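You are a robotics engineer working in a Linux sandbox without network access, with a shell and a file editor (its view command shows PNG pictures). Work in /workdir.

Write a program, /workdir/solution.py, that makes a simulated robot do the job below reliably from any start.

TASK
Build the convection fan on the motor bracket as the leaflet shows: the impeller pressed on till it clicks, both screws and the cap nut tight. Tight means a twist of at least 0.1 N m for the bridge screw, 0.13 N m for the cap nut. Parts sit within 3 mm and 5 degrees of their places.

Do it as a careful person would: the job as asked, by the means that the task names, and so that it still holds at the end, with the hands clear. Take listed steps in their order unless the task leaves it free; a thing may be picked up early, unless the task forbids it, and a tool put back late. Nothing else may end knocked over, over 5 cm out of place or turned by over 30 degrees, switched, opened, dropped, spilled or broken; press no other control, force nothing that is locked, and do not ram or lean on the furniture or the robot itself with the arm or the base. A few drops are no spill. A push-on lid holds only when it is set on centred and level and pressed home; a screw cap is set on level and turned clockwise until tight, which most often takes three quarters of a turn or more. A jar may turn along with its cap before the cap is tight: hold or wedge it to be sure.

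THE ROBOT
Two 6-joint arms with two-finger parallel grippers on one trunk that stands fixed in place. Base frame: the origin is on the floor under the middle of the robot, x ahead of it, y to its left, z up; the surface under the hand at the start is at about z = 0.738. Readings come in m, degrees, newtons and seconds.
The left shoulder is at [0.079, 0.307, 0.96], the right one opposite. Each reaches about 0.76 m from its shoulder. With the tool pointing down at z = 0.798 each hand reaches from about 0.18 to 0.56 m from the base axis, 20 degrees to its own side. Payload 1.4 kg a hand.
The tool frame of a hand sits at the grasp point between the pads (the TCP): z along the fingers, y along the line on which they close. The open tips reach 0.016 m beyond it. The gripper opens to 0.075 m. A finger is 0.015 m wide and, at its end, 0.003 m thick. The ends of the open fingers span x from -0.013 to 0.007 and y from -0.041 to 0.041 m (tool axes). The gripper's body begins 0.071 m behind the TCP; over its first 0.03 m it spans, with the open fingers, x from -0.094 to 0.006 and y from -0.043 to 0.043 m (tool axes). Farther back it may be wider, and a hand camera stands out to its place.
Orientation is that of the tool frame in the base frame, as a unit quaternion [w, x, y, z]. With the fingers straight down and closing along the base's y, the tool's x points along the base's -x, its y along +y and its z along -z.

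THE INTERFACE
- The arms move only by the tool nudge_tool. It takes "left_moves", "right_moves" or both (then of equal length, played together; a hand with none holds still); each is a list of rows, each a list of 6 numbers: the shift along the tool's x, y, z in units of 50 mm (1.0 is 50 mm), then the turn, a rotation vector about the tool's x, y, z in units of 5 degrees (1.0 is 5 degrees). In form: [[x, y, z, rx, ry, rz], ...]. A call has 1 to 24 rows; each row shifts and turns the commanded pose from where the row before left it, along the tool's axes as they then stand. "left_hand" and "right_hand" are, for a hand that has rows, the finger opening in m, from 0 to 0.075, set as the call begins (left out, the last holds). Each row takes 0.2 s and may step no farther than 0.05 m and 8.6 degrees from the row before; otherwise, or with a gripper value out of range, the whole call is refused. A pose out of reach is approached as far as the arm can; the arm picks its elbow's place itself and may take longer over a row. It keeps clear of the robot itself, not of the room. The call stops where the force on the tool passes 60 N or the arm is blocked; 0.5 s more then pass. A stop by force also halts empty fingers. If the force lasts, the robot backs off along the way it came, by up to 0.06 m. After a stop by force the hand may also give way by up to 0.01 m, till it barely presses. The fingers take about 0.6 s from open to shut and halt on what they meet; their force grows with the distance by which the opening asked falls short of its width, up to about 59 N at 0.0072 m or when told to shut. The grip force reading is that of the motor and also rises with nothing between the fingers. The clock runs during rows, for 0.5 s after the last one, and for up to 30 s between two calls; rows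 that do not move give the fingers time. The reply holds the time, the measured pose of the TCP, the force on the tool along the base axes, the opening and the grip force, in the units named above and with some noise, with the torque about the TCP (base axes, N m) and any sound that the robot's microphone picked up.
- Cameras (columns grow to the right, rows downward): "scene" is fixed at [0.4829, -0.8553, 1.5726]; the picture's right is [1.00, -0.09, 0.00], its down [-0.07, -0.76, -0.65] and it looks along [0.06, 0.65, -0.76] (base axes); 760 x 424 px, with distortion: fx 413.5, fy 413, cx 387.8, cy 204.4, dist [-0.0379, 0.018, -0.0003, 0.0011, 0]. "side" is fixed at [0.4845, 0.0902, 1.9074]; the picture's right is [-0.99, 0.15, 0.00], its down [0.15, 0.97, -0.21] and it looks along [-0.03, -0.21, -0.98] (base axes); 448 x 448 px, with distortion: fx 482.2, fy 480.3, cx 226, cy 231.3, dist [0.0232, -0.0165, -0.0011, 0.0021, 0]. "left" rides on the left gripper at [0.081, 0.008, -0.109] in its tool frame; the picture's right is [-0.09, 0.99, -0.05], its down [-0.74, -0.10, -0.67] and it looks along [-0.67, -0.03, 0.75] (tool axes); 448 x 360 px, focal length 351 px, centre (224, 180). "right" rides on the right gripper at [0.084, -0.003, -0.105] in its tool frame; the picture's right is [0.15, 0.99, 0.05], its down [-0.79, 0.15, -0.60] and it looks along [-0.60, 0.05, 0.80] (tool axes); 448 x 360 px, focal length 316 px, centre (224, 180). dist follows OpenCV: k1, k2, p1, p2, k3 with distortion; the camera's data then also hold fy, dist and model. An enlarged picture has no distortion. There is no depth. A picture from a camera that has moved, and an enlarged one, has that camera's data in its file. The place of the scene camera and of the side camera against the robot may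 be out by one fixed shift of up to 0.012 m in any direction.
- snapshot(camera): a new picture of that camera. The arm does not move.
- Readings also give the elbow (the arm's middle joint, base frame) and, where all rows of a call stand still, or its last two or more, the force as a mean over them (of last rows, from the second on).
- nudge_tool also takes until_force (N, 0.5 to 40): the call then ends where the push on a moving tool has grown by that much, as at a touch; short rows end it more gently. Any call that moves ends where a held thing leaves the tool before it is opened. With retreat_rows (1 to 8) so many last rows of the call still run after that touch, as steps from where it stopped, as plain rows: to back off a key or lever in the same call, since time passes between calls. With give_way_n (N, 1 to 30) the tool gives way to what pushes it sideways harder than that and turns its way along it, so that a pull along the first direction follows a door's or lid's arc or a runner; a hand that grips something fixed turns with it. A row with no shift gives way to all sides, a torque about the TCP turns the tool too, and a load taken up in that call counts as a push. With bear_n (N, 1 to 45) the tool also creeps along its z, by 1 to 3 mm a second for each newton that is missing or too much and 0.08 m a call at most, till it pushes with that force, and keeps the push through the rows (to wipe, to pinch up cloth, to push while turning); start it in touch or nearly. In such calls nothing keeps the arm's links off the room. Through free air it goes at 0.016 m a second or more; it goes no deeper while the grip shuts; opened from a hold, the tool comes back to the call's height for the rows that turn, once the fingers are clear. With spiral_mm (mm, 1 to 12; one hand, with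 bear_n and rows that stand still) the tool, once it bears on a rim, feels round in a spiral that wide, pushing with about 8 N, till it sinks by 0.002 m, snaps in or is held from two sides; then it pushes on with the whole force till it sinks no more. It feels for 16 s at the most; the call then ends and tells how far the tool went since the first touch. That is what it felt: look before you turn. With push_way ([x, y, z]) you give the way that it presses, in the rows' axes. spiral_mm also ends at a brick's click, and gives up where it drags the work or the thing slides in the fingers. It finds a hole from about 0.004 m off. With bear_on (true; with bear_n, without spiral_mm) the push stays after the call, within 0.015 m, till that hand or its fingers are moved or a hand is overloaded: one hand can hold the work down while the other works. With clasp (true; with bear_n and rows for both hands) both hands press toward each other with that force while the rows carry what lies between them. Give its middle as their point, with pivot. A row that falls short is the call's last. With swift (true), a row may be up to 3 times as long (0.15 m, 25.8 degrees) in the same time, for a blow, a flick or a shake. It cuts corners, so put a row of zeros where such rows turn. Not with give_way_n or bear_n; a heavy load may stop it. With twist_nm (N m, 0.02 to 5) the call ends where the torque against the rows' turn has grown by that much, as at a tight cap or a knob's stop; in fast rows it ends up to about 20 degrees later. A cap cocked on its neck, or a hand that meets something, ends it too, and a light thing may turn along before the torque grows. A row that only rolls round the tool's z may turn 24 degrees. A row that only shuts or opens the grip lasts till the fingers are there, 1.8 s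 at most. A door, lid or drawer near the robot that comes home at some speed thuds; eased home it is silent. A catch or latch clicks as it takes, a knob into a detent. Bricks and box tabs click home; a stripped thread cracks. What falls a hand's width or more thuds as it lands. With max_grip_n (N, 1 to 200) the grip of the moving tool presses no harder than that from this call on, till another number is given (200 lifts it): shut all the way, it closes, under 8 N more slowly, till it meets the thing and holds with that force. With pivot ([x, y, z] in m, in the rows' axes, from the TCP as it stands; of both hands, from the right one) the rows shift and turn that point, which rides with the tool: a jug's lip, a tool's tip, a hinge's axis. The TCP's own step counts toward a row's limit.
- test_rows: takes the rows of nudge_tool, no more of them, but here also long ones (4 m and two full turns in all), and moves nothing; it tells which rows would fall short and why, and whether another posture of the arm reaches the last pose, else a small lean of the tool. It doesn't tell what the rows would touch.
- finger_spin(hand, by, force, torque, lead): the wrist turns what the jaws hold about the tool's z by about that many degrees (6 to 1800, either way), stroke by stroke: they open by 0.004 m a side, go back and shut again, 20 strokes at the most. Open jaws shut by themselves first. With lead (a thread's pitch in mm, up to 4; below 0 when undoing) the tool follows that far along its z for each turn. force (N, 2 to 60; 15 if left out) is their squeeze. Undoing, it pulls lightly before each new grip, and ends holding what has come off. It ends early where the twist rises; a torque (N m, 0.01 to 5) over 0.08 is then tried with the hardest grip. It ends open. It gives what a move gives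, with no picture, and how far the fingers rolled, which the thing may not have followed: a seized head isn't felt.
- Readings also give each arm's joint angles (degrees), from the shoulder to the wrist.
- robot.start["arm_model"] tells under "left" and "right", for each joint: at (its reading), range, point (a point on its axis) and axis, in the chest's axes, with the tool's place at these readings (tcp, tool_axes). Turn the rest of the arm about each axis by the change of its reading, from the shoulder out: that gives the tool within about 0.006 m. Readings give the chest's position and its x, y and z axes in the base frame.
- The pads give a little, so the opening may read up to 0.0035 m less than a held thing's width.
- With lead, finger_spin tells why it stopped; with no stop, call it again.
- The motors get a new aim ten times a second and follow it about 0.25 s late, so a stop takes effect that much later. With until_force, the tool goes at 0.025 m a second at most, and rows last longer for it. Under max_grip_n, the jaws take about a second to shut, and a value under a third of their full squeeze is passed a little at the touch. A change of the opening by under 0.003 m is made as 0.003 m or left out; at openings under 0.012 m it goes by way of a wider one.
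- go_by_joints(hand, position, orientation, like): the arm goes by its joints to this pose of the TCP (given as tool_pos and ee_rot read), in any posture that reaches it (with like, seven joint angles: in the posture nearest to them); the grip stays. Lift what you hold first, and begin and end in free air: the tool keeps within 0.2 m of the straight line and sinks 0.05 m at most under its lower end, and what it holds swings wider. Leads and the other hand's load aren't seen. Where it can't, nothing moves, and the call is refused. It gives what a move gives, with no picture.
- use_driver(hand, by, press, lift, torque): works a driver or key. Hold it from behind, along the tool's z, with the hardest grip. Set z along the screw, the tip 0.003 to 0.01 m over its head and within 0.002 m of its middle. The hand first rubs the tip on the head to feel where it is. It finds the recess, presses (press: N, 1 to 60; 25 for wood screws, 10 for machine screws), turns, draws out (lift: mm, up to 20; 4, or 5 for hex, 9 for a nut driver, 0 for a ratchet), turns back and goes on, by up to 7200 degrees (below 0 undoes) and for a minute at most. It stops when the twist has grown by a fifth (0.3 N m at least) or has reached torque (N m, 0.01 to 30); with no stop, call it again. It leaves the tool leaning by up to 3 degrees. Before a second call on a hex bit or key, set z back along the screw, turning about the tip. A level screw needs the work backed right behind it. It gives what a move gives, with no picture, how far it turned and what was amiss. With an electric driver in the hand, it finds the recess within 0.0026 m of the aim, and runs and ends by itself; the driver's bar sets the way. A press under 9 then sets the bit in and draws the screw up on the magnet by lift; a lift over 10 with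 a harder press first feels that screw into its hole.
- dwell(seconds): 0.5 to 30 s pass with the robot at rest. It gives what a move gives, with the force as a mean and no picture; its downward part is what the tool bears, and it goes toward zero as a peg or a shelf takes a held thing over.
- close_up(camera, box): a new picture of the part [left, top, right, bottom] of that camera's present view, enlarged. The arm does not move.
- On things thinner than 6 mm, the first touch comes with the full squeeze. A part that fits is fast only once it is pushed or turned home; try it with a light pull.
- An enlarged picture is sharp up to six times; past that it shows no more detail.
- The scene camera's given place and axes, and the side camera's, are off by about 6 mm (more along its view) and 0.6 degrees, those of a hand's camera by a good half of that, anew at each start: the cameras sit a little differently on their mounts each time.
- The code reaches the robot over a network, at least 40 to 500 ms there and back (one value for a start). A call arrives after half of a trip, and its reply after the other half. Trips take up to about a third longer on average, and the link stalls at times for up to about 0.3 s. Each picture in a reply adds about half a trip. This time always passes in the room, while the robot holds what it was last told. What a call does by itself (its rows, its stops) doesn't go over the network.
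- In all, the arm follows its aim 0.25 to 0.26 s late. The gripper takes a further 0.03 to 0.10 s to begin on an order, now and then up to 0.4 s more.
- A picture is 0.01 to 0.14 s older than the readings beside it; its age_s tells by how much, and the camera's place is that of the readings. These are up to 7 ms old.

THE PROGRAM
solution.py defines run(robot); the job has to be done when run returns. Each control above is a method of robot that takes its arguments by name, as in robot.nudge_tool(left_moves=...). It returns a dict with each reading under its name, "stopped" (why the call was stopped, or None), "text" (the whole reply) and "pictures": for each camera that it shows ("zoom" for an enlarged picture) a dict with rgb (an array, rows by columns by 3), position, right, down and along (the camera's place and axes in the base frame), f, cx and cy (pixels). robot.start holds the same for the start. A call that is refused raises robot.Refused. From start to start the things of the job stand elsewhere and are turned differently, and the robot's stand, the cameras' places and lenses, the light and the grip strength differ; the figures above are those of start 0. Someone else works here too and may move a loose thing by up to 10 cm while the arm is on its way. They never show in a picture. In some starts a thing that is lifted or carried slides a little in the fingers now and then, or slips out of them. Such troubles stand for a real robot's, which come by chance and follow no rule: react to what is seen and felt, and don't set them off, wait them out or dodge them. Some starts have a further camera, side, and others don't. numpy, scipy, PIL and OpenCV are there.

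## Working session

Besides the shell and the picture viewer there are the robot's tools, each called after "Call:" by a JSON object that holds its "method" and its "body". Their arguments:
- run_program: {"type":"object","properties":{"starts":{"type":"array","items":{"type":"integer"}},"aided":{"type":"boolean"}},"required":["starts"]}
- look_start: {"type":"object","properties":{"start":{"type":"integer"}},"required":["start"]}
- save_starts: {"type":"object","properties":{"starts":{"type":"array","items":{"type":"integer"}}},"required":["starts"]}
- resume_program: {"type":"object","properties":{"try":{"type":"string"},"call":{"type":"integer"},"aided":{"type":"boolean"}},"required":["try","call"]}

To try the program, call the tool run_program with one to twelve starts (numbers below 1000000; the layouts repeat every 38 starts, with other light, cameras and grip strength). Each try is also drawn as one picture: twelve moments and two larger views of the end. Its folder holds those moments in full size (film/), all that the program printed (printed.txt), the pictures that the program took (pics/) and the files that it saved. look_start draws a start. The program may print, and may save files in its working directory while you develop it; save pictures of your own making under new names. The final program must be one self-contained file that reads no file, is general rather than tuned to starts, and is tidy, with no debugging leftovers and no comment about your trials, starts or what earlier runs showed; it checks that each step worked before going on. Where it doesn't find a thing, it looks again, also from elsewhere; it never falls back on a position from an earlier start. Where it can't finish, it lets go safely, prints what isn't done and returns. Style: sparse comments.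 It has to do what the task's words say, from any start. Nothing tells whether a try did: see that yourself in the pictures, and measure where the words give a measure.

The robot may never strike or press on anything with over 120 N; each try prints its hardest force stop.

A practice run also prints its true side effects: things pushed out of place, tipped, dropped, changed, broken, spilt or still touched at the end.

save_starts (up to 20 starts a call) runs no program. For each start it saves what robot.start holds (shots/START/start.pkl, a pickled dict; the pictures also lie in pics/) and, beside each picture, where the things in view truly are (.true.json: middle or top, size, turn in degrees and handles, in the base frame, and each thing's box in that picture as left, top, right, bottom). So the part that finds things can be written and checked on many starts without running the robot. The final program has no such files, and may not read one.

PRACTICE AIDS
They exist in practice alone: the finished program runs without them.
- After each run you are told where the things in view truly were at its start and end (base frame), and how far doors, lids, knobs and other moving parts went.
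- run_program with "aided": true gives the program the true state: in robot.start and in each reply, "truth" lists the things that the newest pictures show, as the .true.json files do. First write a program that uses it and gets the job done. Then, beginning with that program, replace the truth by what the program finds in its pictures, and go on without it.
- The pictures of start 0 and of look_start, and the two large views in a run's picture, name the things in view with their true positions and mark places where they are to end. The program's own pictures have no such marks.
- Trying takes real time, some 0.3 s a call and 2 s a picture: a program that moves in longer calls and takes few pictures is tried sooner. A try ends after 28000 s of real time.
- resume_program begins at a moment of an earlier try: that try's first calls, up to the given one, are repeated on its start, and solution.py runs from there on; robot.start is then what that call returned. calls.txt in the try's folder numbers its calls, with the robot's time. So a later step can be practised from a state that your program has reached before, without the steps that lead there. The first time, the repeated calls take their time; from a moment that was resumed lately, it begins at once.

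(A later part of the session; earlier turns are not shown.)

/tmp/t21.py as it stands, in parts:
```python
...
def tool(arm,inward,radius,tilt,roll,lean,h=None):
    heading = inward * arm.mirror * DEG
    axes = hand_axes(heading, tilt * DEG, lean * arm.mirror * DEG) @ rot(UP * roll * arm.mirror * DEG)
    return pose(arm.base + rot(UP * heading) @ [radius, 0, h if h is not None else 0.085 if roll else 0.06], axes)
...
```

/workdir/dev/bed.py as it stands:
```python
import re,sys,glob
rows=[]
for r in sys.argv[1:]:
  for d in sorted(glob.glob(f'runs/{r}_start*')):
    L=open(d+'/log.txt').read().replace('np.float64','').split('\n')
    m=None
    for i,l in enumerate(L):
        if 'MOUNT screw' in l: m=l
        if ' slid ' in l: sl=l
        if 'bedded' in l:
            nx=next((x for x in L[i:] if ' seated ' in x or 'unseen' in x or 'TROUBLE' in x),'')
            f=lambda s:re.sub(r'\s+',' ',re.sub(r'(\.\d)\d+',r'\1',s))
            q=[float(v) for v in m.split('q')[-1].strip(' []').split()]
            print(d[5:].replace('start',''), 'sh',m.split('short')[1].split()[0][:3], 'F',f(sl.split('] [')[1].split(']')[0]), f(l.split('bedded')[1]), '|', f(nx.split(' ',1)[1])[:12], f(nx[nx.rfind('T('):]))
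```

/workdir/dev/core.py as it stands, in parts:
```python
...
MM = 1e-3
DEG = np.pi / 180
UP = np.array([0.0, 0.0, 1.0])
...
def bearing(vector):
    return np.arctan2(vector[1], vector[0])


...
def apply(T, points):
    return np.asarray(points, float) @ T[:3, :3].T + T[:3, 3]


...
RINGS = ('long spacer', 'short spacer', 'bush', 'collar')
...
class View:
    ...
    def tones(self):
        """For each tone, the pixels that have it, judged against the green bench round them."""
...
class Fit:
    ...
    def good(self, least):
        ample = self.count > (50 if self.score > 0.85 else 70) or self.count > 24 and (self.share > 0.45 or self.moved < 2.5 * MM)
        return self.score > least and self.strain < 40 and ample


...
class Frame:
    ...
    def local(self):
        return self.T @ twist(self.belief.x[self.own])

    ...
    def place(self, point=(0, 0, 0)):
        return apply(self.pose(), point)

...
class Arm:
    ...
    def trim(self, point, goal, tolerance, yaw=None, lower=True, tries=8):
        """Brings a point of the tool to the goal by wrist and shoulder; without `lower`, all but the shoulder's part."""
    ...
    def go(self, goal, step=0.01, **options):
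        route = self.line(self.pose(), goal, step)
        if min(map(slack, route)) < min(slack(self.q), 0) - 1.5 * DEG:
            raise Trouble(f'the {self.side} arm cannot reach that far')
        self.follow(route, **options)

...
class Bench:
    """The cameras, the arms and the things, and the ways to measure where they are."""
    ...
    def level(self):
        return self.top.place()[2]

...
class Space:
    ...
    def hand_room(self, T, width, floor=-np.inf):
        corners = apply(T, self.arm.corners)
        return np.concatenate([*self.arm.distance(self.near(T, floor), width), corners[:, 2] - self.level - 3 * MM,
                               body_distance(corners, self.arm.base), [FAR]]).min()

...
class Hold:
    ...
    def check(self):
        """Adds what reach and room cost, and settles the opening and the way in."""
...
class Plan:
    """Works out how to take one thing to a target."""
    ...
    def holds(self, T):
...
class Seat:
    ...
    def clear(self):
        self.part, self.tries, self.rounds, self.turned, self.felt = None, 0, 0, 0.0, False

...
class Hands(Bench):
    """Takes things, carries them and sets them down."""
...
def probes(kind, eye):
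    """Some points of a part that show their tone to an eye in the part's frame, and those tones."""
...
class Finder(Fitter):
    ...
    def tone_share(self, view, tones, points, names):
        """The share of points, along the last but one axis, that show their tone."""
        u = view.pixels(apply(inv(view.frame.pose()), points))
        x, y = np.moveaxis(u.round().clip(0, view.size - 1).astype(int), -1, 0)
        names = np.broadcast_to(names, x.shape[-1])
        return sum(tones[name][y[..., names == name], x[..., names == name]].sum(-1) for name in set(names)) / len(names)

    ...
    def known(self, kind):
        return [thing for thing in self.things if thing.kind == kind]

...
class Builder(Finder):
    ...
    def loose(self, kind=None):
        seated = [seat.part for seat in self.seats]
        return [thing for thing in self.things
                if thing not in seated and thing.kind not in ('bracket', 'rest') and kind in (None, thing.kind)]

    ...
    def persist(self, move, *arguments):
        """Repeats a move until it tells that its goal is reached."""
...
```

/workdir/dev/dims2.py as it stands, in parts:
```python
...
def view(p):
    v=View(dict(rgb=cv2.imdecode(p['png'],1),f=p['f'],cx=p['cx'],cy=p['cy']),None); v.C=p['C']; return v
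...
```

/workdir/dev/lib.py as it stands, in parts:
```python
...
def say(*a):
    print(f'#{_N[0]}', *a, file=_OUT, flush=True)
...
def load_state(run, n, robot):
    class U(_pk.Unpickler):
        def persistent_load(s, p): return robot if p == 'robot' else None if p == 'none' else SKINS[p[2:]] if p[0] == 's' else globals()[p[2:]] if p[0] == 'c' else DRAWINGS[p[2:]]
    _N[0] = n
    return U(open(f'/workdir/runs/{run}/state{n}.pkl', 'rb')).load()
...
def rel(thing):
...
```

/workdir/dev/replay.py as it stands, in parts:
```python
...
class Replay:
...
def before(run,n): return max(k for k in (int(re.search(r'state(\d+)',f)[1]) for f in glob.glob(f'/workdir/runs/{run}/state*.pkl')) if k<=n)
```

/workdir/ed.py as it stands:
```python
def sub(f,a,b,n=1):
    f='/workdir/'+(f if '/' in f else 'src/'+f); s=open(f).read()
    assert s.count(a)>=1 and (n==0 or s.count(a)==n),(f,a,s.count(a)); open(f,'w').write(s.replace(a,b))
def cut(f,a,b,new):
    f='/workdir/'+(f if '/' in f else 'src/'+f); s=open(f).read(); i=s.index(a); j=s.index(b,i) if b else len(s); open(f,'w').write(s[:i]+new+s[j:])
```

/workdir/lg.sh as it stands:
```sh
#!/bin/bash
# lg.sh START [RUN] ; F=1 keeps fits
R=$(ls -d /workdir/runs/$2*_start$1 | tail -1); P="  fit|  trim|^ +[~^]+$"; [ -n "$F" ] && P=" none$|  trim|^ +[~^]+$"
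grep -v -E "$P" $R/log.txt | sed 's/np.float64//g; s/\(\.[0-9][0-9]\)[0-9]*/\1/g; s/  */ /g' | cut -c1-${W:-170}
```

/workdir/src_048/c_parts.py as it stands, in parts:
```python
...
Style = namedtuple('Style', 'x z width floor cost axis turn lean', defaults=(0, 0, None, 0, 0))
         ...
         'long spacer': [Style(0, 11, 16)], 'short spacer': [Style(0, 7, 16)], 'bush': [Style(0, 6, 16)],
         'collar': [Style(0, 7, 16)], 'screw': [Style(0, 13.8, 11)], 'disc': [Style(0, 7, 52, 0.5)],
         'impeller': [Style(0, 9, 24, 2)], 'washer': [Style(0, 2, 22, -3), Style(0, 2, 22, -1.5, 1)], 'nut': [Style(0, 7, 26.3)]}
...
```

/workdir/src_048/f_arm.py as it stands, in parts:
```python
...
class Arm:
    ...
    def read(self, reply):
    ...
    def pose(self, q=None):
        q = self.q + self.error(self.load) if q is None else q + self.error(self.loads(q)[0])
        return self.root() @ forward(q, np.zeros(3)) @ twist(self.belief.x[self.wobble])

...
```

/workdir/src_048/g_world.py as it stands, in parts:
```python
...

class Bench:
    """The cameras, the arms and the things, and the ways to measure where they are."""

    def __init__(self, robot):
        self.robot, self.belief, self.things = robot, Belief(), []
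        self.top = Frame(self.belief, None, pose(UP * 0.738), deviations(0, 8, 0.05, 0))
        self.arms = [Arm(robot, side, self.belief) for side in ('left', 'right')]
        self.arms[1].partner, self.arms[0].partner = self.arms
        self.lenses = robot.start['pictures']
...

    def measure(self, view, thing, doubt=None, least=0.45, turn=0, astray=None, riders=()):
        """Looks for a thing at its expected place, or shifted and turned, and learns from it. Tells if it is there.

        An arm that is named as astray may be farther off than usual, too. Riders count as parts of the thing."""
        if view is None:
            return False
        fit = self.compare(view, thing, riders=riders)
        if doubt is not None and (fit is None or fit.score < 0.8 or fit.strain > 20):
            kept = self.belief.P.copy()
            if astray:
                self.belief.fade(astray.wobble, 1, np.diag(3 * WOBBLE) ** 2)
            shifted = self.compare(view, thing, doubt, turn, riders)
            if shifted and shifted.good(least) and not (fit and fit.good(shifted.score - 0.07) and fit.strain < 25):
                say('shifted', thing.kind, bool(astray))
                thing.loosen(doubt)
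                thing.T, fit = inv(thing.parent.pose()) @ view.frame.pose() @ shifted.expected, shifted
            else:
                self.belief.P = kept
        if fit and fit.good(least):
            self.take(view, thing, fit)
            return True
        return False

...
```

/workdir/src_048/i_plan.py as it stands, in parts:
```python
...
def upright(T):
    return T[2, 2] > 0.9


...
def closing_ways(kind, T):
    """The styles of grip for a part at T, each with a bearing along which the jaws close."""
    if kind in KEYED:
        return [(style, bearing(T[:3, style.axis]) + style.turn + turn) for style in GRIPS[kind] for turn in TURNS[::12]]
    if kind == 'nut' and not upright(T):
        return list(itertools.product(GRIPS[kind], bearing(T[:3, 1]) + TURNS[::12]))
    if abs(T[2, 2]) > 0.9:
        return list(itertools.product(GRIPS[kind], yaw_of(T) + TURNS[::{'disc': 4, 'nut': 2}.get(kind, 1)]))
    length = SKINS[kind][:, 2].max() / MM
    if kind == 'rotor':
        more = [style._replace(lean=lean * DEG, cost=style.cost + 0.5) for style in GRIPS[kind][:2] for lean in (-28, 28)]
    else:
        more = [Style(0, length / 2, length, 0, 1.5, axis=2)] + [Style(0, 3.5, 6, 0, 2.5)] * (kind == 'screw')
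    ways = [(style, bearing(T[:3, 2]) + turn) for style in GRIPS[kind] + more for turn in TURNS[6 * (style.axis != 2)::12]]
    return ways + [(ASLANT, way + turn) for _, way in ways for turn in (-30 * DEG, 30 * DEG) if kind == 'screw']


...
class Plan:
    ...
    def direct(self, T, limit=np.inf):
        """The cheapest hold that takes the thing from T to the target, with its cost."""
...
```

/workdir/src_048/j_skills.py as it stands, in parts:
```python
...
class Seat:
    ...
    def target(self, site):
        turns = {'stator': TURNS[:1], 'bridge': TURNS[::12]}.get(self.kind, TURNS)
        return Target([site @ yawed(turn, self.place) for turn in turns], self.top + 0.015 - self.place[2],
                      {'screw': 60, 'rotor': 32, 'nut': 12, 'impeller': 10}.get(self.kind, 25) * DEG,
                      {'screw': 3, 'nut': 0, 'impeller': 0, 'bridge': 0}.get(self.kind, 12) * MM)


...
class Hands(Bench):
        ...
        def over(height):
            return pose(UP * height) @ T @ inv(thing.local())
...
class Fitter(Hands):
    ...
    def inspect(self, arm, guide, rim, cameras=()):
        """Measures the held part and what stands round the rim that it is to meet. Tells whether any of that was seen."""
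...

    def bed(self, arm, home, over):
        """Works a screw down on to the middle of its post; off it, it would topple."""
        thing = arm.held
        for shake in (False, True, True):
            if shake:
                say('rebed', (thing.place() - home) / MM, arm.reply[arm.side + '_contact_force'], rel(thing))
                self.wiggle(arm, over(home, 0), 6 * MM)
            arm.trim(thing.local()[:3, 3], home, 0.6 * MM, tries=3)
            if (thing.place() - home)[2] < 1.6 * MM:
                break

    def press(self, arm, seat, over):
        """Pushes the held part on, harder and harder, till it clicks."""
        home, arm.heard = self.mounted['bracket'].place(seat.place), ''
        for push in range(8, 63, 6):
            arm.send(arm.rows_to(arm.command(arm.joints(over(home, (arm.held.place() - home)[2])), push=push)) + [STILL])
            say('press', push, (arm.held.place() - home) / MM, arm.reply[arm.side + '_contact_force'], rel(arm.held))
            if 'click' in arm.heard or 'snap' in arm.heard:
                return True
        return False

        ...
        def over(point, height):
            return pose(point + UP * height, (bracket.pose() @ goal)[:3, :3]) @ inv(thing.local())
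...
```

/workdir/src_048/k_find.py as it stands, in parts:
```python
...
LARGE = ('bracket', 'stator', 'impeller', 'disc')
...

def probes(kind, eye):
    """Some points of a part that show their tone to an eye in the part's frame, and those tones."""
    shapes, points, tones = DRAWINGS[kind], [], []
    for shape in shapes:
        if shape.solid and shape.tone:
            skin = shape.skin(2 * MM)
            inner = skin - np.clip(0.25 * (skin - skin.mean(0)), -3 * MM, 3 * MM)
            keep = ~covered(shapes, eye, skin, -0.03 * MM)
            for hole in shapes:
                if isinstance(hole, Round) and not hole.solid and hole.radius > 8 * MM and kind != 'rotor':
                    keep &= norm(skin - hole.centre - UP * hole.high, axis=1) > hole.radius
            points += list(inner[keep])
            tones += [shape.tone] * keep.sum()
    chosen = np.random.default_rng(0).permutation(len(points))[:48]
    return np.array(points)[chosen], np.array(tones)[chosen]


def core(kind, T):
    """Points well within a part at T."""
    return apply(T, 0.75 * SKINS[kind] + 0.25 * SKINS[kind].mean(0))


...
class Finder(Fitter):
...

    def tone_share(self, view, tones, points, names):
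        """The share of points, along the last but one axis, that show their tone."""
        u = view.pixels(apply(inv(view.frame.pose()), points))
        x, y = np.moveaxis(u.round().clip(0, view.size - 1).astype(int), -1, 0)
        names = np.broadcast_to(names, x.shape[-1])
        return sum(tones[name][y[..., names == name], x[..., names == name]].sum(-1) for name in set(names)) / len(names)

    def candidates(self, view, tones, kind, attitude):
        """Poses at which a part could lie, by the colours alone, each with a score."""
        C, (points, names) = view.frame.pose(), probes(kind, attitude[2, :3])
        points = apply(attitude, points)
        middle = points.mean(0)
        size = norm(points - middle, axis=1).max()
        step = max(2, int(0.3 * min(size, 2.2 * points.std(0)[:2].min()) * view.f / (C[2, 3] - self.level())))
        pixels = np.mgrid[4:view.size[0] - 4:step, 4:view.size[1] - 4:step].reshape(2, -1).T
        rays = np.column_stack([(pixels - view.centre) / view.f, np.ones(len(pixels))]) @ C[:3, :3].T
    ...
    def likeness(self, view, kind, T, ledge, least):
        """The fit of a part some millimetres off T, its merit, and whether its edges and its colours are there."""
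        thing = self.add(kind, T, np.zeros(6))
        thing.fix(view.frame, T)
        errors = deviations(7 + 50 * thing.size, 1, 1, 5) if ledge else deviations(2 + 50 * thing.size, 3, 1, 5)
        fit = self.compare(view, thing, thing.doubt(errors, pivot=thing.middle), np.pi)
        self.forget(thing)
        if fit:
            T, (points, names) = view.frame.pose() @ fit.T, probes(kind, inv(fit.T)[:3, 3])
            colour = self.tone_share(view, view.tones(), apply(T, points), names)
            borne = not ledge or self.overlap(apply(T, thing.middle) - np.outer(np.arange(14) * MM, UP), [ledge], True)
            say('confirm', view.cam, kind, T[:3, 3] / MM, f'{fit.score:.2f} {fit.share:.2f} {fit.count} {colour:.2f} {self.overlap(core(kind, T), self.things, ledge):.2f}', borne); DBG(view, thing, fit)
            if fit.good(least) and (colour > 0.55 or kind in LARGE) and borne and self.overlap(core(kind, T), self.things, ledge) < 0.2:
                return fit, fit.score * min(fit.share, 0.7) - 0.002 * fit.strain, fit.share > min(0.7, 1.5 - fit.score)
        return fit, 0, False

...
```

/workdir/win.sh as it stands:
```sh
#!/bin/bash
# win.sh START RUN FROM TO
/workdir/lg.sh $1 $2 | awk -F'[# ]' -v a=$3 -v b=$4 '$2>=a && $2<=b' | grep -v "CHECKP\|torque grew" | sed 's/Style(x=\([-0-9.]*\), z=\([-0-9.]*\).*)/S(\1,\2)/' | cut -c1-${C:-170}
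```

```bash
cd /workdir && ./win.sh 53 048 440 497 | cut -c1-170; echo; ./win.sh 60 048 170 392 | grep -v "confirm\|cand\|halfway\|peck\|wiggled\|lower" | cut -c1-170 | head -70
```

```text
#445 slid 0.0 [-0.32 0.32 1.22] [1.0, -0.5, 4.0] T(-0,-1,58 y138 t1)
#451 shifted bridge False
#451 seated True [ 0.35 0.09 54.98] [-1.06 -0.67] T(0,0,56 y138 t0)
#451 PLAN screw 0.94
#451 PICK screw [509.57 149.13 736.15] right tilt 50.0 room 9.19 cost 0.62 S(0,13.8) q [ 47.71 59.41 -9.89 
#460 pick miss [-0.87 0.42 0.37]
#461 width 9.6 56.1 [([474, -127, 741], 82.0, 76), ([508, 143, 741], 146.0, 76)]
#462 MOUNT screw right short 0.0 q [ 23.95 53.48 -17.13 71.27 -12.95 31.67]
#468 touch [-1.04 0.11 -0.02] [0.0, -0.9, 2.3]
#475 peck screw [-0.98 -0.55 -2.07] [-1.5, 0.3, 0.7] T(-25,-0,63 y122 t1)
#476 wiggled [-2.69 -1.94 -4.52] T(-28,2,60 y128 t8)
#477 slid 0.0 [-3.66 -1.5 0.1 ] [2.5, -0.1, 5.6] T(-27,3,59 y128 t8)
#480 bedded [-3.19 -1.47 1.54] T(-27,3,59 y128 t8)
#486 shifted screw False
#489 seated False [-26.91 -1.36 58.5 ] [14.66 18.66] T(-25,2,57 y132 t26)
#489 TROUBLE the screw is not home []
#491 PLAN screw inf
#491 halfway screw 0 inf inf
#493 TROUBLE the screw cannot be taken where it lies []
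#494 PLAN screw inf
#494 halfway screw 0 inf inf
#497 TROUBLE the screw cannot be taken where it lies []

#175 pick miss [ 1.19 -0.03 0.79]
#176 width 21.0 53.3 [([474, -2, 777], -104.0, 0)]
#178 SET DOWN bracket [389.55 -73.34 745.26] 1.0 q [-47.55 57.98 -27.23 46.15 -1.88 -1.83]
#189 site 2.72 [inf, (2.72)] [ 0.39 -0.07] -55.63 right False
#192 prepare stator [(0.39), (0.39)]
#192 prepare screw [(4.57), (4.57)]
#192 PLAN long spacer 0.69
#192 PICK long spacer [324.42 49.51 745.4 ] left tilt 8.0 room 10.00 cost 0.01 S(0,11) q [-42.12 39.67 11.1
#194 shifted long spacer False
#194 TROUBLE the long spacer has moved []
#195 PLAN long spacer 0.86
#195 PICK long spacer [ 468.97 -179.5 745.26] right tilt 0.0 room 10.00 cost 0.00 S(0,11) q [ 16.17 58.37 -
#202 pick miss [ 0.14 0.62 -0.15]
#203 width 15.1 52.6 [([342, 141, 756], -148.0, 0), ([466, -176, 756], 108.0, 0)]
#204 MOUNT long spacer right short 0.0 q [ 40.74 50.95 -10.96 52.35 -0.88 -24.83]
#216 slid 0.0 [ 0.02 0.43 -0.53] [0.0, 1.4, 2.8] T(-25,0,7 y157 t0)
#221 seated True [-25.97 0.16 6.72] [ 0.09 -0.19] T(-25,0,7 y157 t0)
#221 PLAN long spacer inf
#221 PICK screw [357.28 94.83 747.47] right tilt 0.0 room 10.00 cost 0.22 S(0,13.8) q [ 55.36 71.49 -49.32 
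#230 pick miss [-2.16 -1.88 0.72]
#231 width 9.79 53.5 [([604, 219, 752], 10.0, 76), ([359, 90, 752], -113.0, 75)]
#232 SET DOWN screw [ 478.2 -180. 747.71] 0.24 q [ 14.72 57.88 -21.28 56.36 -0.8 13.56]
#242 PLAN long spacer inf
#242 PICK stator [443.12 201.86 745.05] right tilt 45.0 room 10.00 cost 0.86 S(16,13) q [ 44.89 72.92 -45.55 3
#248 pick miss [ 0.13 -0.57 -0.18]
#249 width 53.8 52.9 [([442, 187, 763], -88.0, 0)]
#250 SET DOWN stator [ 386. -320. 745.26] 1.0 q [ -4.56 18.99 68.94 -40.15 -3.66 -4.45]
#261 PLAN long spacer inf
#261 PICK bridge [360.28 212.84 745.11] right tilt 32.0 room 10.00 cost 0.28 S(0,5) q [ 57.68 67.77 -39.51 3
#269 pick miss [-0.12 -0.87 -0.03]
#270 width 21.3 53.1 [([360, 214, 753], -107.0, 0)]
#271 SET DOWN bridge [ 350. -420. 745.26] 1.0 q [-19.67 18.08 56.54 -14.27 5.45 7.42]
#282 PLAN long spacer inf
#282 DRAW long spacer left [ 0. 24. -30.] [ 7.04 12.2 -8. ] [-20.56 -35.61 0. ] 2.52 [([342, 141, 756], -148.0, 0), ([373, -49, 763], 157.0, 0)]
#290 draw [ 6.71 13.16 9.21] [-0.3, 0.2, 0.5] [([342, 141, 756], -148.0, 0), ([373, -49, 763], 157.0, 0)]
#291 drawn [-15.18 -20.12 7.45] [-1.7, 2.2, 2.7] [([342, 141, 756], -148.0, 0), ([373, -49, 763], 157.0, 0)]
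#293 PLAN long spacer 1.17
#293 PICK long spacer [328.12 0.81 745.23] right tilt 0.0 room 5.57 cost 0.41 S(0,11) q [ 53.35 46.44 -0.94
#297 shifted long spacer False
#297 TROUBLE the long spacer has moved []
#298 PLAN long spacer inf
#298 DRAW long spacer left [-10. 8. -30.] [11.66 0. -8. ] [-38.98 -0. 0. ] 4.74 [([342, 141, 756], -148.0, 0), ([373, -49, 763], 157.0, 0)]
#308 draw [11.8 0.04 14.91] [-0.3, 1.5, 5.6] [([342, 141, 756], -148.0, 0), ([373, -49, 763], 157.0, 0)]
#309 drawn [-19.84 -6.03 14.75] [2.0, -1.0, 1.7] [([342, 141, 756], -148.0, 0), ([373, -49, 763], 157.0, 0)]
#311 PLAN long spacer 0.92
#311 PICK long spacer [300.92 -7.64 744.97] right tilt 0.0 room 5.07 cost 0.16 S(0,11) q [47.77 47.15 -1.9 
#317 TROUBLE the long spacer cannot be made out between the fingers []
#319 PLAN long spacer 0.86
#319 PICK long spacer [300.96 -7.69 744.88] right tilt 0.0 room 6.10 cost 0.11 S(0,11) q [ 53.74 46.07 0.58
#324 TROUBLE the long spacer cannot be made out between the fingers []
#326 PLAN long spacer 1.09
#326 PICK long spacer [300.99 -7.71 744.83] right tilt 0.0 room 5.0 cost 0.33 S(0,11) q [45.12 45.16 2.61 4
#332 pick miss [0.18 0.88 0.99]
#333 width 14.3 52.7 [([342, 141, 756], -148.0, 0), ([373, -49, 763], 157.0, 0)]
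#334 MOUNT long spacer right short 0.0 q [25.56 48.17 -5.3 49.86 -0.48 50.56]
#336 TROUBLE the long spacer is not where it should be [([342, 141, 756], -148.0, 0), ([373, -49, 763], 157.0, 0)]
#339 SET DOWN long spacer [ 480. -230. 745.27] 1.0 q [ 9.94 58.03 -22.86 57.37 -0.67 -6.08]
#349 PLAN long spacer 0.75
#349 PICK long spacer [ 478.62 -231.48 745.26] right tilt 0.0 room 10.00 cost 0.00 S(0,11) q [ 9.99 57.9 -2
#354 TROUBLE the long spacer cannot be made out between the fingers []
#356 PLAN long spacer 0.78
#356 PICK long spacer [ 478.82 -231.52 745.25] right tilt 0.0 room 10.00 cost 0.03 S(0,11) q [ 7.28 57.15 -
#362 pick miss [-0.27 -0.47 0.19]
#363 width 14.6 53.1 [([342, 141, 756], -148.0, 0), ([373, -49, 763], 157.0, 0)]
#364 MOUNT long spacer right short 0.0 q [26.06 48.43 -5.53 49.99 -1.06 50.63]
#366 TROUBLE the long spacer is not where it should be [([342, 141, 756], -148.0, 0), ([373, -49, 763], 157.0, 0)]
#369 SET DOWN long spacer [ 480. -230. 745.26] 1.0 q [ 9.94 58.51 -23.5 57.86 -0.75 -5.82]
#379 PLAN long spacer 0.74
#379 PICK long spacer [ 480.74 -231.85 745.26] right tilt 0.0 room 10.00 cost 0.00 S(0,11) q [ 9.76 58.5 -2
#385 pick miss [-0.41 -0.45 0.38]
```

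```bash
cd /workdir && grep -n "def trim" -B62 -A32 src/f_arm.py | cut -d- -f2- | cut -c1-150
cat > /tmp/t42.py <<'E'
exec(open('/workdir/dev/replay.py').read()); SAVE_FITS=False
run='048_start53'; n=before(run,520); print(n); B=load_state(run,n,None)
t=[t for t in B.loose('screw') if t.parent is not B.top][0]; print(t.local(), [(x.kind,x.place()/MM) for x in B.known('screw')])
P=Plan(B,t,None); H=P.holds(t.pose()); print(len(H))
for h in H:
    if abs(h.tilt)<.01 and h.arm.side=='right': h.check(); print(round(bearing(h.tool[:3,1])/DEG), round(h.cost,1), round(h.room/MM,1), round(h.space.hand_room(h.tool,h.width,h.floor)/MM,1), round((h.floor-B.level())/MM,1))
E
python3 /tmp/t42.py
```

```text
    def slots(self):
        return self.offset + self.sag + self.stand + self.wobble + self.rattle

    def joints(self, T):
        """The joint readings at which the tool is truly at T."""
        q = inverse(inv(self.root()) @ T @ twist(-self.belief.x[self.wobble]), np.zeros(3))
        return q - self.error(self.loads(q - self.belief.x[self.offset])[0])

    def command(self, q, way=0, push=0):
        """The joint command under which joints that move this way arrive at q, with that push downward."""
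        load, lever = self.loads(q)
        lead = self.drag.lead(load, lever, way) - push * lever / STIFFNESS
        return np.clip(q + lead, LOWEST - 1.5 * DEG, HIGHEST + 2 * DEG)

    def rows_to(self, q):
        start, goal = self.aim, forward(q, self.base)
        x = untwist(inv(start) @ goal)
        rows, n = [], int(max(norm(x[:3]) / 0.048, norm(x[3:]) / (8.3 * DEG))) + 1
        for k in range(n):
            row = untwist(inv(self.aim) @ between(start, goal, (k + 1) / n))
            self.aim = self.aim @ twist(row)
            rows.append((row / ROW).tolist())
        return rows

    def send(self, rows, opening=None, **options):
        """Plays rows. Tells whether they ran to their end; a stop that was not asked for is trouble."""
        if opening is not None:
            options[self.side + '_hand'], self.shut = float(np.clip(opening, 0, 0.075)), opening == 0
        for k in range(0, len(rows), 24):
            reply = self.robot.nudge_tool(**{self.side + '_moves': rows[k:k + 24]}, **options)
            options.pop(self.side + '_hand', None)
            self.read(reply)
            self.heard += ' '.join(line for line in reply['text'].split('\n') if line.startswith('heard'))
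            if reply['stopped'] or 'out of reach' in reply['text']:
                self.resume()
                if 'torque' in (reply['stopped'] or '') or 'left the tool' in (reply['stopped'] or '') and not self.held:
                    return False
                raise Trouble(f'the {self.side} arm was stopped: {reply["stopped"] or "out of reach"}')
        return True

    def follow(self, route, opening=None, rest=1, free=True, push=0, **options):
        """Goes through a list of joint readings, a row or more for each."""
        rows, last, way, run = [], self.q, np.zeros(6), np.zeros(6)
        least = (0.1 if len(route) > 1 else 0.02) * DEG
        for k, q in enumerate(route):
            ahead = route[min(k + 1, len(route) - 1)] - last
            ahead = np.where(abs(ahead) > 0.2 * DEG, ahead, route[-1] - last)
            turned = np.where(abs(ahead) > least, np.sign(ahead), way)
            run = np.where(turned == way, run, 0) + abs(q - last)
            way = turned
            if k == 0:
                rows += self.rows_to(self.command(last, 0.8 * way))
            command = self.command(q + LASH * (way - self.play) * abs(way), way, push)
            rows += self.rows_to(command)
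            last = q
        ended = self.send(rows + [STILL] * rest, opening, **options)
        if ended and free and rest:
            loads = self.loads(last)
            self.drag.learn(lambda: self.drag.lead(*loads, way) - command + self.q, list(range(len(self.drag.x))),
                            np.diag((run > (0.7 * DEG if len(route) > 1 else least)) / (0.14 * DEG) ** 2))
        return ended

171:    def trim(self, point, goal, tolerance, yaw=None, lower=True, tries=8):
        """Brings a point of the tool to the goal by wrist and shoulder; without `lower`, all but the shoulder's part."""
        for _ in range(tries):
            T, J, step = self.pose(), jacobian(self.q, self.base, point), np.zeros(6)
            miss = np.append(goal - apply(T, point), 0 if yaw is None else wrap(yaw - bearing(T[:3, 1])))
            step[[1, 3, 4, 5]] = solve(np.vstack([J[:3], np.eye(6)[5] if yaw is None else J[5]])[:, [1, 3, 4, 5]], miss)
            rates = J[:3] if lower else J[:2] - np.outer(J[:2, 1], J[2] / J[2, 1])
            effect = abs(step) * (norm(rates, axis=0) + (yaw is not None) * 0.026 * abs(J[5]))
            say('  trim', effect[[1, 3, 4, 5]] * np.sign(step[[1, 3, 4, 5]]) / MM)
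            if effect.max() < tolerance:
                break
            self.follow([np.clip(self.q + step * (effect >= tolerance), LOWEST, HIGHEST)])

    def downward(self, point):
        """The shoulder's turn that lowers a point of the tool by a metre, and the way that the point goes with it."""
        way = jacobian(self.q, self.base, point)[:3, 1]
        return np.eye(6)[1] / -way[2], way / -way[2]

    def rise(self, height, step):
        route = [self.q]
        line = self.line(self.pose(), pose(UP * height) @ self.pose(), step)
        for q in line:
            route.append(q if slack(q) > 0 else lifted(route[-1], height / len(line)))
        self.follow(route[1:])

    def line(self, start, goal, step=0.02):
        x = untwist(inv(start) @ goal)
        n = int(max(norm(x[:3]) / step, norm(x[3:]) / (6 * DEG))) + 1
        return [self.joints(between(start, goal, (k + 1) / n)) for k in range(n)]

    def go(self, goal, step=0.01, **options):
        route = self.line(self.pose(), goal, step)
        if min(map(slack, route)) < min(slack(self.q), 0) - 1.5 * DEG:
510
[[ 0.81 -0.51  0.28 -0.03]
 [ 0.42  0.85  0.33 -0.  ]
 [-0.4  -0.15  0.9   0.06]
 [ 0.    0.    0.    1.  ]] [('screw', array([ 464.06, -127.9 ,  736.06])), ('screw', array([ 358.31, -102.9 ,  792.17]))]
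427
165 inf -5.5 -5.5 63.7
-180 inf -8.1 -8.1 63.7
-165 inf -7.6 -7.6 63.7
-150 inf -1.6 -1.6 63.7
-135 inf 0.4 0.4 63.7
-120 inf -5.4 -5.4 63.7
0 inf 0.0 0.5 63.7
15 inf 0.4 0.4 63.7
30 inf 0.5 0.5 63.7
45 inf 0.4 0.4 63.7
60 inf 0.4 0.4 63.7
75 inf 0.4 0.4 63.7
90 inf 0.4 0.4 63.7
105 inf 0.4 0.4 63.7
120 inf -2.9 -2.9 63.7
135 inf -3.6 -3.6 63.7
150 inf -4.7 -4.7 63.7
```

```bash
cd /workdir && python3 dev/bed.py 048 | sed 's/ y-*[0-9]*//g'; grep -h -A3 rebed runs/048_start*/log.txt | grep "rebed\|bedded" | sed 's/\(\.[0-9]\)[0-9]*/\1/g; s/  */ /g'; ./win.sh 57 048 486 560 | grep -v "regrip\|stroke" | cut -c1-210 | head -24; ./win.sh 50 048 575 600 | cut -c1-200 | head -20
```

```text
048_47 sh 0.0 F 0.7, -1.5, 4.3  [0.0 0.7 1.2] T(-26,1,59 t1) | seated True  T(-26,-0,57 t0)
048_47 sh 0.0 F 0.1, 0.4, 1.8  [-0.8 -0.3 1.2] T(26,-0,60 t1) | seated True  T(26,-0,57 t0)
048_50 sh 0.0 F -1.9, 1.1, 3.2  [ 0.8 0.1 -1.2] T(-26,-0,57 t0) | seated True  T(-26,-0,57 t0)
048_50 sh 0.0 F 0.3, 0.2, 1.5  [2.5 1.3 0.2 ] T(27,0,58 t5) | seated True  T(26,0,57 t0)
048_51 sh 0.0 F 1.5, 0.8, -0.8  [-0.8 0.5 0.4] T(-27,0,58 t3) | seated True  T(-26,-0,57 t0)
048_51 sh 0.0 F -3.2, 2.6, 4.6  [0.2 0.5 0. ] T(26,0,58 t2) | seated True  T(25,-0,57 t0)
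048_53 sh 0.0 F 2.5, -0.1, 5.6  [-3.1 -1.4 1.5] T(-27,3,59 t8) | seated False T(-25,2,57 t26)
048_55 sh 0.0 F -1.1, -0.1, 3.0  [0.4 0.4 0.7] T(-26,-1,58 t2) | seated True  T(-25,0,56 t0)
048_55 sh 0.0 F 0.0, 0.0, 1.4  [ 0.4 0.3 -0.0] T(26,-1,58 t3) | seated True  T(26,-1,56 t0)
048_56 sh 0.0 F 0.2, 1.6, 3.6  [-0.5 -0.4 1.3] T(-26,0,58 t0) | seated True  T(-26,0,56 t0)
048_56 sh 0.0 F -2.7, -1.8, 5.6  [-0.4 -0.5 -1.3 ] T(25,0,56 t0) | seated True  T(25,0,56 t0)
048_57 sh 0.0 F -3.1, 2.9, 5.0  [-0.0 -0.6 -0.1] T(-25,-0,57 t0) | seated True  T(-25,-0,57 t0)
048_57 sh 0.0 F 1.9, -1.9, 4.2  [0.0 0.6 1.9] T(25,-0,60 t1) | seated True  T(26,0,57 t0)
048_59 sh 0.0 F 4.1, -0.6, 5.4  [ 0.1 -0.8 0.8 ] T(-25,0,60 t4) | seated True  T(-26,0,57 t0)
048_59 sh 0.0 F -0.1, -0.8, 1.9  [ 0.0 -1.3 0.2] T(26,0,58 t2) | seated True  T(26,0,57 t0)
048_61 sh 0.0 F 0.2, 2.1, 3.3  [ 0.1 -0.2 -0.0] T(-26,1,58 t3) | seated True  T(-26,-1,56 t0)
048_61 sh 0.0 F 0.6, -1.9, 5.7  [-0.3 0.4 1.1] T(26,-0,60 t1) | seated True  T(27,1,56 t0)
048_63 sh 0.0 F 1.4, 0.0, 4.1  [0.1 1.0 2.2] T(-24,0,59 t2) | seated True  T(-27,0,56 t0)
048_63 sh 0.0 F 0.8, -1.4, 1.9  [ 1.9 -1.3 3.2] T(27,1,62 t1) | seated True  T(26,0,56 t0)
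048_64 sh 0.0 F -1.3, 0.6, 1.6  [ 0.6 -0.7 0.9] T(-24,0,59 t1) | seated True  T(-25,0,57 t0)
048_64 sh 0.0 F -3.3, 3.2, 6.6  [ 0.0 -0.6 0.6] T(25,-0,59 t1) | seated True  T(25,-0,57 t0)
#840 rebed [ 0.3 -0.1 1.8 ] [-0.7, -2.5, 3.1] T(25,-0,60 y-1 t1)
#844 rebed [0.2 0.4 2.0] [-0.2, -0.5, 1.7] T(25,-0,60 y-1 t1)
#788 rebed [-1.5 -0.6 1.9] [-0.6, -2.2, 3.2] T(-28,0,59 y130 t2)
#792 rebed [-1.4 1.3 2.4] [0.2, 0.5, 3.0] T(-26,2,60 y129 t2)
#1229 rebed [ 3.1 -2.5 4.4] [0.1, -1.8, -1.1] T(27,1,62 y-62 t2)
#1233 rebed [ 1.7 -1.9 2.8] [1.5, -0.9, -1.0] T(27,1,61 y-65 t1)
#488 bedded [-0.07 -0.64 -0.18] T(-25,-0,57 y-72 t0)
#494 seated True [-25.92 0.16 56.46] [-0.59 0.3 ] T(-25,-0,57 y-72 t0)
#494 STEADY left ((0.02), 0.04) [-22.92 60. -90. ] 4.62 [-25.48 48.94 45.77 -56.71 38.01 -65.86]
#500 steady [22.95 44.87 10.16] [-0.1, -1.3, 5.7] [([313, -19, 770], -42.0, 0)]
#500 TIGHTEN right 159.28 79.28
#502 REPLY nudge_tool None ['right hand out of reach, approached as far as the arm can: row 1 (row 1: the arm would meet the other arm; short by 0.02 m and 7.0 degrees)']
#504 TROUBLE the right arm was stopped: out of reach []
#510 STEADY left ((0.02), 0.04) [-22.92 60. -90. ] 4.60 [-25.71 48.2 46.61 -57.09 37.17 -66.47]
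#512 shifted bracket False
#515 steady [21.34 46.62 10.66] [-1.1, 0.5, 7.9] [([313, -19, 770], -42.0, 0)]
#515 TIGHTEN right 142.87 94.87
#517 REPLY nudge_tool None ['right hand out of reach, approached as far as the arm can: row 1 (row 1: the arm would meet the other arm; short by 0.02 m and 6.0 degrees)']
#519 TROUBLE the right arm was stopped: out of reach []
#525 STEADY left ((0.02), 0.04) [-22.92 60. -90. ] 4.60 [-26.13 48.25 46.45 -57.27 36.4 -66.71]
#530 steady [19.7 44.04 9.95] [-0.4, 0.2, 7.5] [([313, -19, 770], -42.0, 0)]
#530 TIGHTEN right 143.04 95.04
#532 REPLY nudge_tool None ['right hand out of reach, approached as far as the arm can: row 1 (row 1: the arm would meet the other arm; short by 0.02 m and 5.0 degrees)']
#534 TROUBLE the right arm was stopped: out of reach []
#540 TIGHTEN right 143.07 95.07
#546 shifted screw False
#578 regrip [-2.02 -0.44 18.58] [ 0.69 0.48 -1.75] 9.6 57.1
#579 stroke True 74 2.86 [-0.67 0.17 0.26] 9.6 0.06 T(-26,0,54 y157 t0) -93.0 [([414, 169, 765], -105.0, 0)]
#583 regrip [ 0.23 0.34 18.64] [ 0.45 0.5 -1.88] 9.6 57.4
#584 stroke True 74 3.07 [0.51 0.48 0.34] 9.6 0.07 T(-27,0,54 y79 t0) -93.0 [([414, 169, 765], -105.0, 0)]
#587 REPLY nudge_tool stopped in row 1 (left hand): the force on the tool passed its limit at 60 N (the readings are from after the stop); the commanded pose is now the m
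#589 TROUBLE the left arm was stopped: stopped in row 1 (left hand): the force on the tool passed its limit at 60 N (the readings are from after the stop); the commanded 
#595 STEADY right ((0.06), -0.04) [-45.84 40. -90. ] 1.98 [ 68.98 56.66 -6.47 16.42 34.06 -33.55]
#600 steady [ 66.26 -43.71 10.26] [1.4, 1.3, 5.5] [([414, 170, 765], -105.0, 0)]
#600 TIGHTEN left 80.20 32.20
```

```bash
cd /workdir && ./win.sh 51 048 1120 1290 | grep -v "confirm\|cand\|halfway\|lower\|PLAN\|SEARCH" | cut -c1-150 | head -40; ./win.sh 61 048 285 560 | grep "MOUNT\|peck\|TROUBLE\|SET\|slid" | cut -c1-130 | awk 'NR<8||/MOUNT|TROUBLE|SET|slid/||NR%3==0'
```

```text
#1120 press 38 [-2. -1.88 -8.64] [-0.1, -0.9, 32.6] T(1,1,98 y-104 t1)
#1121 REPLY nudge_tool None ['heard: snap']
#1121 press 44 [ -2.39 -1.41 -10.54] [0.0, 2.6, 43.8] T(1,1,97 y-104 t1)
#1127 shifted impeller False
#1127 seated True [-0.48 -0.25 98.47] [ 0.21 -0.14] T(0,0,97 y-104 t0)
#1127 PICK washer [ 621.11 -140.19 750.34] right tilt 32.0 room 4.84 cost 0.60 S(0,2) q [ 12.54 66.02 -36.
#1130 TROUBLE the washer has moved []
#1131 PICK washer [ 621.11 -140.18 750.36] right tilt 32.0 room 4.78 cost 0.62 S(0,2) q [ 12.74 65.91 -36.
#1142 pick miss [ 0.91 -0.49 1.11]
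#1143 width 0.0 37.5 [([655, -92, 746], -30.0, 14)]
#1144 TROUBLE the grip on the washer missed []
#1146 PICK washer [ 621.1 -140.18 750.36] right tilt 24.0 room 10.00 cost 1.47 S(0,2) q [ 15.68 74.63 -5
#1148 TROUBLE the washer is not where it should be [([655, -92, 746], -30.0, 14)]
#1165 FOUND washer [654.8 -89.72 739.96] 1.0 None [([655, -92, 746], -30.0, 14)]
#1165 PICK washer [654.96 -89.71 737.96] right tilt 39.0 room 4.15 cost 0.94 S(0,2) q [ 18.99 71.22 -40.51
#1168 TROUBLE the washer is not where it should be [([655, -92, 746], -30.0, 14)]
#1183 FOUND washer [654.83 -89.67 740.1 ] 1.0 None [([655, -92, 746], -30.0, 14)]
#1183 PICK washer [654.99 -89.67 738.1 ] right tilt 39.0 room 4.30 cost 2.85 S(0,2) q [ 19.07 71.23 -40.56
#1193 TROUBLE the washer has moved []
#1194 PICK washer [654.45 -89.58 739.31] right tilt 39.0 room 4.61 cost 2.69 S(0,2) q [ 19.09 71.01 -40.3 
#1199 TROUBLE the washer is not where it should be [([655, -92, 746], -30.0, 14)]
#1217 FOUND washer [654.81 -89.69 740.1 ] 1.0 None [([655, -92, 746], -30.0, 14)]
#1217 PICK washer [654.97 -89.68 738.1 ] right tilt 39.0 room 4.47 cost 2.76 S(0,2) q [ 19.14 71.19 -40.59
#1230 pick miss [0.45 1.62 1.58]
#1231 width 20.7 54.9 [([656, -90, 746], -31.0, 12)]
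#1232 MOUNT washer right short 0.0 q [53.8 16.53 27.3 6.58 3.29 5.38]
#1234 TROUBLE the washer is not where it should be [([324, 49, 889], -3.0, 12)]
#1237 SET DOWN washer [450.04 120.15 738.48] 1.0 q [ 40.74 62.26 -24.62 23.59 -31.11 -42.7 ]
#1246 PICK washer [452.46 121.37 738.48] left tilt 0.0 room 10.00 cost 0.00 S(0,2) q [-25.58 58.31 -21.06 
#1258 pick miss [0.98 2.08 1.97]
#1259 width 19.4 54.7 [([455, 119, 743], 37.0, 0)]
#1260 MOUNT washer left short 0.0 q [-42.6 33.05 -3.54 60.08 -0.04 -12.69]
#1268 peck washer [-0.36 -0.33 -3.45] [0.3, -0.4, 0.7] T(1,-1,123 y38 t1)
#1269 peck washer [-0.81 0.27 -6.17] [0.0, 0.9, 1.4] T(1,-2,121 y38 t2)
#1270 slid 0.0 [-0.19 1.89 -1.16] [0.7, -1.2, 5.4] T(-2,-2,112 y38 t0)
#1276 seated True [ 0.07 -0.23 111.6 ] [ 0.04 -0.1 ] T(0,0,112 y38 t0)
#1276 PICK nut [ 304.89 -163.46 738.29] right tilt 0.0 room 10.00 cost 0.00 S(0,7) q [28.37 31.45 29.86 2
#1283 pick miss [-0.26 0.28 0.49]
#1284 width 25.3 54.8 [([307, -167, 750], -135.0, 0)]
#1285 MOUNT nut right short 0.0 q [ 48.37 47.06 -29.61 72.93 -1.89 45.74]
#287 peck stator [-0.36 0.24 0.23] [-0.3, 0.2, -1.5] T(-3,0,58 y-79 t1)
#291 peck stator [-0.26 -0.21 0.14] [-0.6, 0.3, -2.1] T(-3,0,58 y-79 t1)
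#305 peck stator [-0.49 -0.09 -1.51] [-1.1, -0.9, -3.1] T(-2,0,58 y-79 t1)
#310 peck stator [-0.79 -1.19 -1.26] [-1.6, 0.4, -2.8] T(-1,0,58 y-79 t1)
#322 peck stator [-0.58 0.32 -1.02] [-1.6, -0.2, -2.0] T(-3,0,58 y-79 t1)
#333 peck stator [ 1.09 -0.36 -0.84] [-1.0, -0.3, -3.2] T(-0,2,58 y-79 t0)
#343 peck stator [-1.55 -0.49 -0.41] [-1.5, 0.7, -2.5] T(-3,-1,58 y-79 t2)
#344 TROUBLE the stator does not go on []
#348 MOUNT stator right short 0.0 q [ 4.51 40.89 8.26 46.66 -44.87 -95.13]
#384 peck stator [0.12 0.37 0.04] [-1.9, -0.7, -2.0] T(-4,1,58 y-79 t2)
#412 peck stator [ 0.26 -2.22 -0.35] [0.2, 1.2, -3.3] T(-4,1,58 y-79 t1)
#420 TROUBLE the stator does not go on []
#424 MOUNT stator right short 0.0 q [ 4.51 40.46 9.17 45.43 -44.98 -94.61]
#451 peck stator [-0.2 -1.28 -0.32] [-2.5, 0.3, -0.3] T(-5,1,58 y-79 t1)
#477 peck stator [-2.02 -0.63 -0.4 ] [-1.6, 0.1, -1.7] T(-3,-1,58 y-79 t1)
#484 TROUBLE the stator does not go on []
#488 SET DOWN stator [452. 43.86 747.15] 1.0 q [ 29.45 64.85 -33.09 56.29 -45.91 -85.57]
#510 MOUNT stator right short 0.0 q [ 8.68 36.71 11.25 40.59 -8.44 91.87]
#519 slid 0.0 [0.8 0.39 0.22] [0.1, -0.3, -3.2] T(-1,0,24 y-79 t1)
#533 MOUNT short spacer right short 0.0 q [26.92 43.95 -8.43 51.83 0.37 -9.45]
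#550 slid 0.0 [-0.36 -0.04 -0.58] [0.0, -1.3, 2.3] T(-27,-1,43 y49 t0)
```

```bash
cd /workdir && cat dev/off.py && cat > /tmp/t43.py <<'E'
exec(open('/workdir/dev/replay.py').read()); SAVE_FITS=False
import sys,io
_take=Bench.take; RES=[]
_look=Hands.look; CUR=[None]
def look(self,arm,thing,*a,**k):
    CUR[0]=thing
    try: return _look(self,arm,thing,*a,**k)
    finally: CUR[0]=None
Hands.look=look
def take(self,view,frame,fit):
    if frame is CUR[0] and frame.parent is self.top:
        p,names=probes(frame.kind,inv(fit.T)[:3,3]); RES.append((frame.kind,self.tone_share(view,view.tones(),apply(view.frame.pose()@fit.T,p),names)))
    _take(self,view,frame,fit)
Bench.take=take
for s in sys.argv[1:]:
    run='048_start'+s; RES.clear()
    for l in open(f'/workdir/runs/{run}/log.txt'):
        if ' PICK ' in l and any(k in l for k in (*RINGS,'washer','nut')):
            n=int(l.split()[0][1:])
            if before(run,n)!=n: continue
            B=load_state(run,n,Replay(run,n+9)); _OUT=io.StringIO()
            if not B.seats[0].part: continue
            try: B.persist(B.fill,next(s for s in B.seats if not s.done))
            except (End,KeyError,Trouble): pass
    print(s,{k[:5]:[round(100*c) for kk,c in RES if kk==k] for k in dict(RES)},flush=True)
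E
python3 /tmp/t43.py 47 50 51 55 56 57 > /tmp/o1 2>&1 & python3 /tmp/t43.py 59 60 61 63 64 53 > /tmp/o2 2>&1; wait; cat /tmp/o1 /tmp/o2 | tr -d "',"
```

```text
exec(open('/workdir/dev/lib.py').read())
import sys; _OUT=sys.stdout; SAVE_FITS=False
47 {long : [100 100]}
50 {nut: [96 94]}
51 {washe: [100 100]}
55 {colla: [100 100]}
56 {}
57 {}
59 {}
60 {long : [0 0 0 0 0 0 0 0 0 0 0 0 0]}
61 {long : [100 100]}
63 {}
64 {}
53 {}
```

```bash
cd /workdir && sed -i 's/try: B.persist(B.fill,next(s for s in B.seats if not s.done))/try: B.build()/' /tmp/t43.py; python3 /tmp/t43.py 47 50 51 55 56 57 > /tmp/o1 2>&1 & python3 /tmp/t43.py 59 60 61 63 64 53 > /tmp/o2 2>&1; wait; cat /tmp/o1 /tmp/o2 | tr -d "'," | sed 's/100/*/g'
```

```text
47 {long : [98 62 * *] short: [* * * *] bush: [98 96] colla: [* 77] washe: [* 98] nut: [* 85]}
50 {long : [* *] short: [* * 60 71] bush: [96 81] colla: [* *] washe: [94 25] nut: [83 96 96 94]}
51 {long : [* *] short: [* * * *] bush: [* 83] colla: [* 85] washe: [* * 38 * *] nut: [* *]}
55 {long : [* *] short: [* * * *] bush: [* *] colla: [* 96 * *] washe: [* 62] nut: [85 92]}
56 {long : [* *] short: [* * * *] bush: [* *] colla: [* 98] washe: [* *] nut: [* *]}
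57 {long : [* *] short: [* * * *] bush: [* 98] colla: [* *] washe: [* 40] nut: [96 *]}
59 {long : [* *] short: [* * * *] bush: [* *] colla: [* 98] washe: [* 98] nut: [88 85]}
60 {long : [0 0 0 0 0 0 0 0 0 0 0 0 0]}
61 {long : [* 90 * *] short: [* 98 98 96] bush: [* *] colla: [* *] washe: [* *] nut: [* *]}
63 {long : [* *] short: [96 * 98 92] bush: [* *] colla: [92 62] washe: [* *] nut: [92 96]}
64 {long : [* *] short: [* * * *] bush: [* *] colla: [98 92] washe: [* *] nut: [* *]}
53 {long : [* *] short: [* * * *] bush: [* *]}
```

```bash
cd /workdir && cat > /tmp/e4.py <<'E'
exec(open('/workdir/ed.py').read())
s=open('/workdir/src/k_find.py').read()
i=s.index('def probes('); j=s.index('def core(')
probes=s[i:j]; cut('k_find.py','def probes(','def core(','')
i=s.index('    def tone_share('); j=s.index('    def candidates(')
ts=s[i:j]; cut('k_find.py','    def tone_share(','    def candidates(','')
import textwrap
ts=textwrap.dedent(ts).replace('(self, ','(').rstrip('\n')+'\n\n\n'
sub('k_find.py','self.tone_share(','tone_share(',0)
sub('g_world.py','class Bench:',probes+ts+'''def colour(view, kind, T):
    """How much of a part at T in a camera's frame shows the part's tones."""
    points, names = probes(kind, inv(T)[:3, 3])
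    return tone_share(view, view.tones(), apply(view.frame.pose() @ T, points), names)


class Bench:''')
sub('k_find.py','''            T, (points, names) = view.frame.pose() @ fit.T, probes(kind, inv(fit.T)[:3, 3])
            colour = tone_share(view, view.tones(), apply(T, points), names)
''','''            T, toned = view.frame.pose() @ fit.T, colour(view, kind, fit.T) > 0.55 or kind in LARGE
''')
sub('k_find.py','{colour:.2f}','{toned}')
sub('k_find.py','(colour > 0.55 or kind in LARGE)','toned')
sub('g_world.py','''            if shifted and shifted.good(least) and not (fit and fit.good(shifted.score - 0.07) and fit.strain < 25):
''','''            better = shifted and shifted.good(least) and not (fit and fit.good(shifted.score - 0.07) and fit.strain < 25)
            if better and not self.mistaken(view, thing, shifted.T):
''')
sub('g_world.py','''    def measure(self, view''','''    def mistaken(self, view, thing, T):
        """Whether what has the outline of a small loose part at T in a camera's frame is something else."""
        middle = apply(view.frame.pose() @ T, thing.middle)
        return thing.parent is self.top and thing.kind in (*RINGS, 'washer', 'nut') and (colour(view, thing.kind, T) < 0.15 or any(
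            norm(other.place(other.middle) - middle) < 6 * MM for other in self.things if other is not thing))

    def measure(self, view''')
# leaning screws can be taken
sub('i_plan.py','return T[2, 2] > 0.9','return T[2, 2] > 0.8')
sub('i_plan.py','if abs(T[2, 2]) > 0.9:','if abs(T[2, 2]) > 0.8:')
sub('c_parts.py',"'screw': [Style(0, 13.8, 11)]","'screw': [Style(0, 13.8, 11, 5.5)]")
cut('j_skills.py','    def bed(','    def press(','''    def bed(self, arm, home, over):
        """Brings a screw that is not quite down over the middle of its post; off it, it would topple."""
        thing = arm.held
        arm.trim(thing.local()[:3, 3], home, 0.6 * MM, tries=3)
        miss = thing.place() - home
        if miss[2] > 1.2 * MM and norm(miss[:2]) > 1.1 * MM:
            say('rebed', miss / MM, arm.reply[arm.side + '_contact_force'], rel(thing))
            free = home + UP * min(miss[2] + 1.5 * MM, 4 * MM)
            arm.go(over(free, 0), free=False)
            self.inspect(arm, None, home)
            arm.trim(thing.local()[:3, 3], free, 0.4 * MM, tries=5)

''')
E
python3 /tmp/e4.py && ./build.sh dev/full.py && python3 /tmp/t42.py | tail -17 | tr '\n' ';'; cat >> /tmp/t42.py <<'E'
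s=next(s for s in B.seats if not s.done); print(Plan(B,t,s.target(B.site)).direct(t.pose())[0])
E
python3 /tmp/t42.py | tail -1; python3 /tmp/t43.py 60 51 | cut -c1-200
```

```text
165 inf -6.0 -6.0 65.0;-180 inf -7.9 -7.9 65.0;-165 inf -7.6 -7.6 65.0;-150 inf -1.6 -1.6 65.0;-135 inf 0.6 0.6 65.0;-120 inf -5.4 -5.4 65.0;0 inf 0.0 8.1 65.0;15 0.8 10.0 11.4 65.0;30 2.1 10.0 13.5 65.0;45 1.9 10.0 13.6 65.0;60 0.3 10.0 12.3 65.0;75 0.2 9.7 9.7 65.0;90 0.2 5.3 6.3 65.0;105 inf 1.1 1.1 65.0;120 inf -2.9 -2.9 65.0;135 inf -3.1 -3.1 65.0;150 inf -4.3 -4.3 65.0;0.33561209806840314Traceback (most recent call last):
  File "/tmp/t43.py", line 23, in <module>
    try: B.build()
         ~~~~~~~^^
  File "<string>", line 2710, in build
  File "<string>", line 2692, in persist
  File "<string>", line 2634, in fill
  File "<string>", line 1592, in pick
  File "/tmp/t43.py", line 7, in look
    try: return _look(self,arm,thing,*a,**k)
                ~~~~~^^^^^^^^^^^^^^^^^^^^^^^
  File "<string>", line 1536, in look
  File "<string>", line 1074, in measure
  File "/tmp/t43.py", line 12, in take
    p,names=probes(frame.kind,inv(fit.T)[:3,3]); RES.append((frame.kind,self.tone_share(view,view.tones(),apply(view.frame.pose()@fit.T,p),names)))
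                                                                        ^^^^^^^^^^^^^^^
AttributeError: 'Builder' object has no attribute 'tone_share'
```

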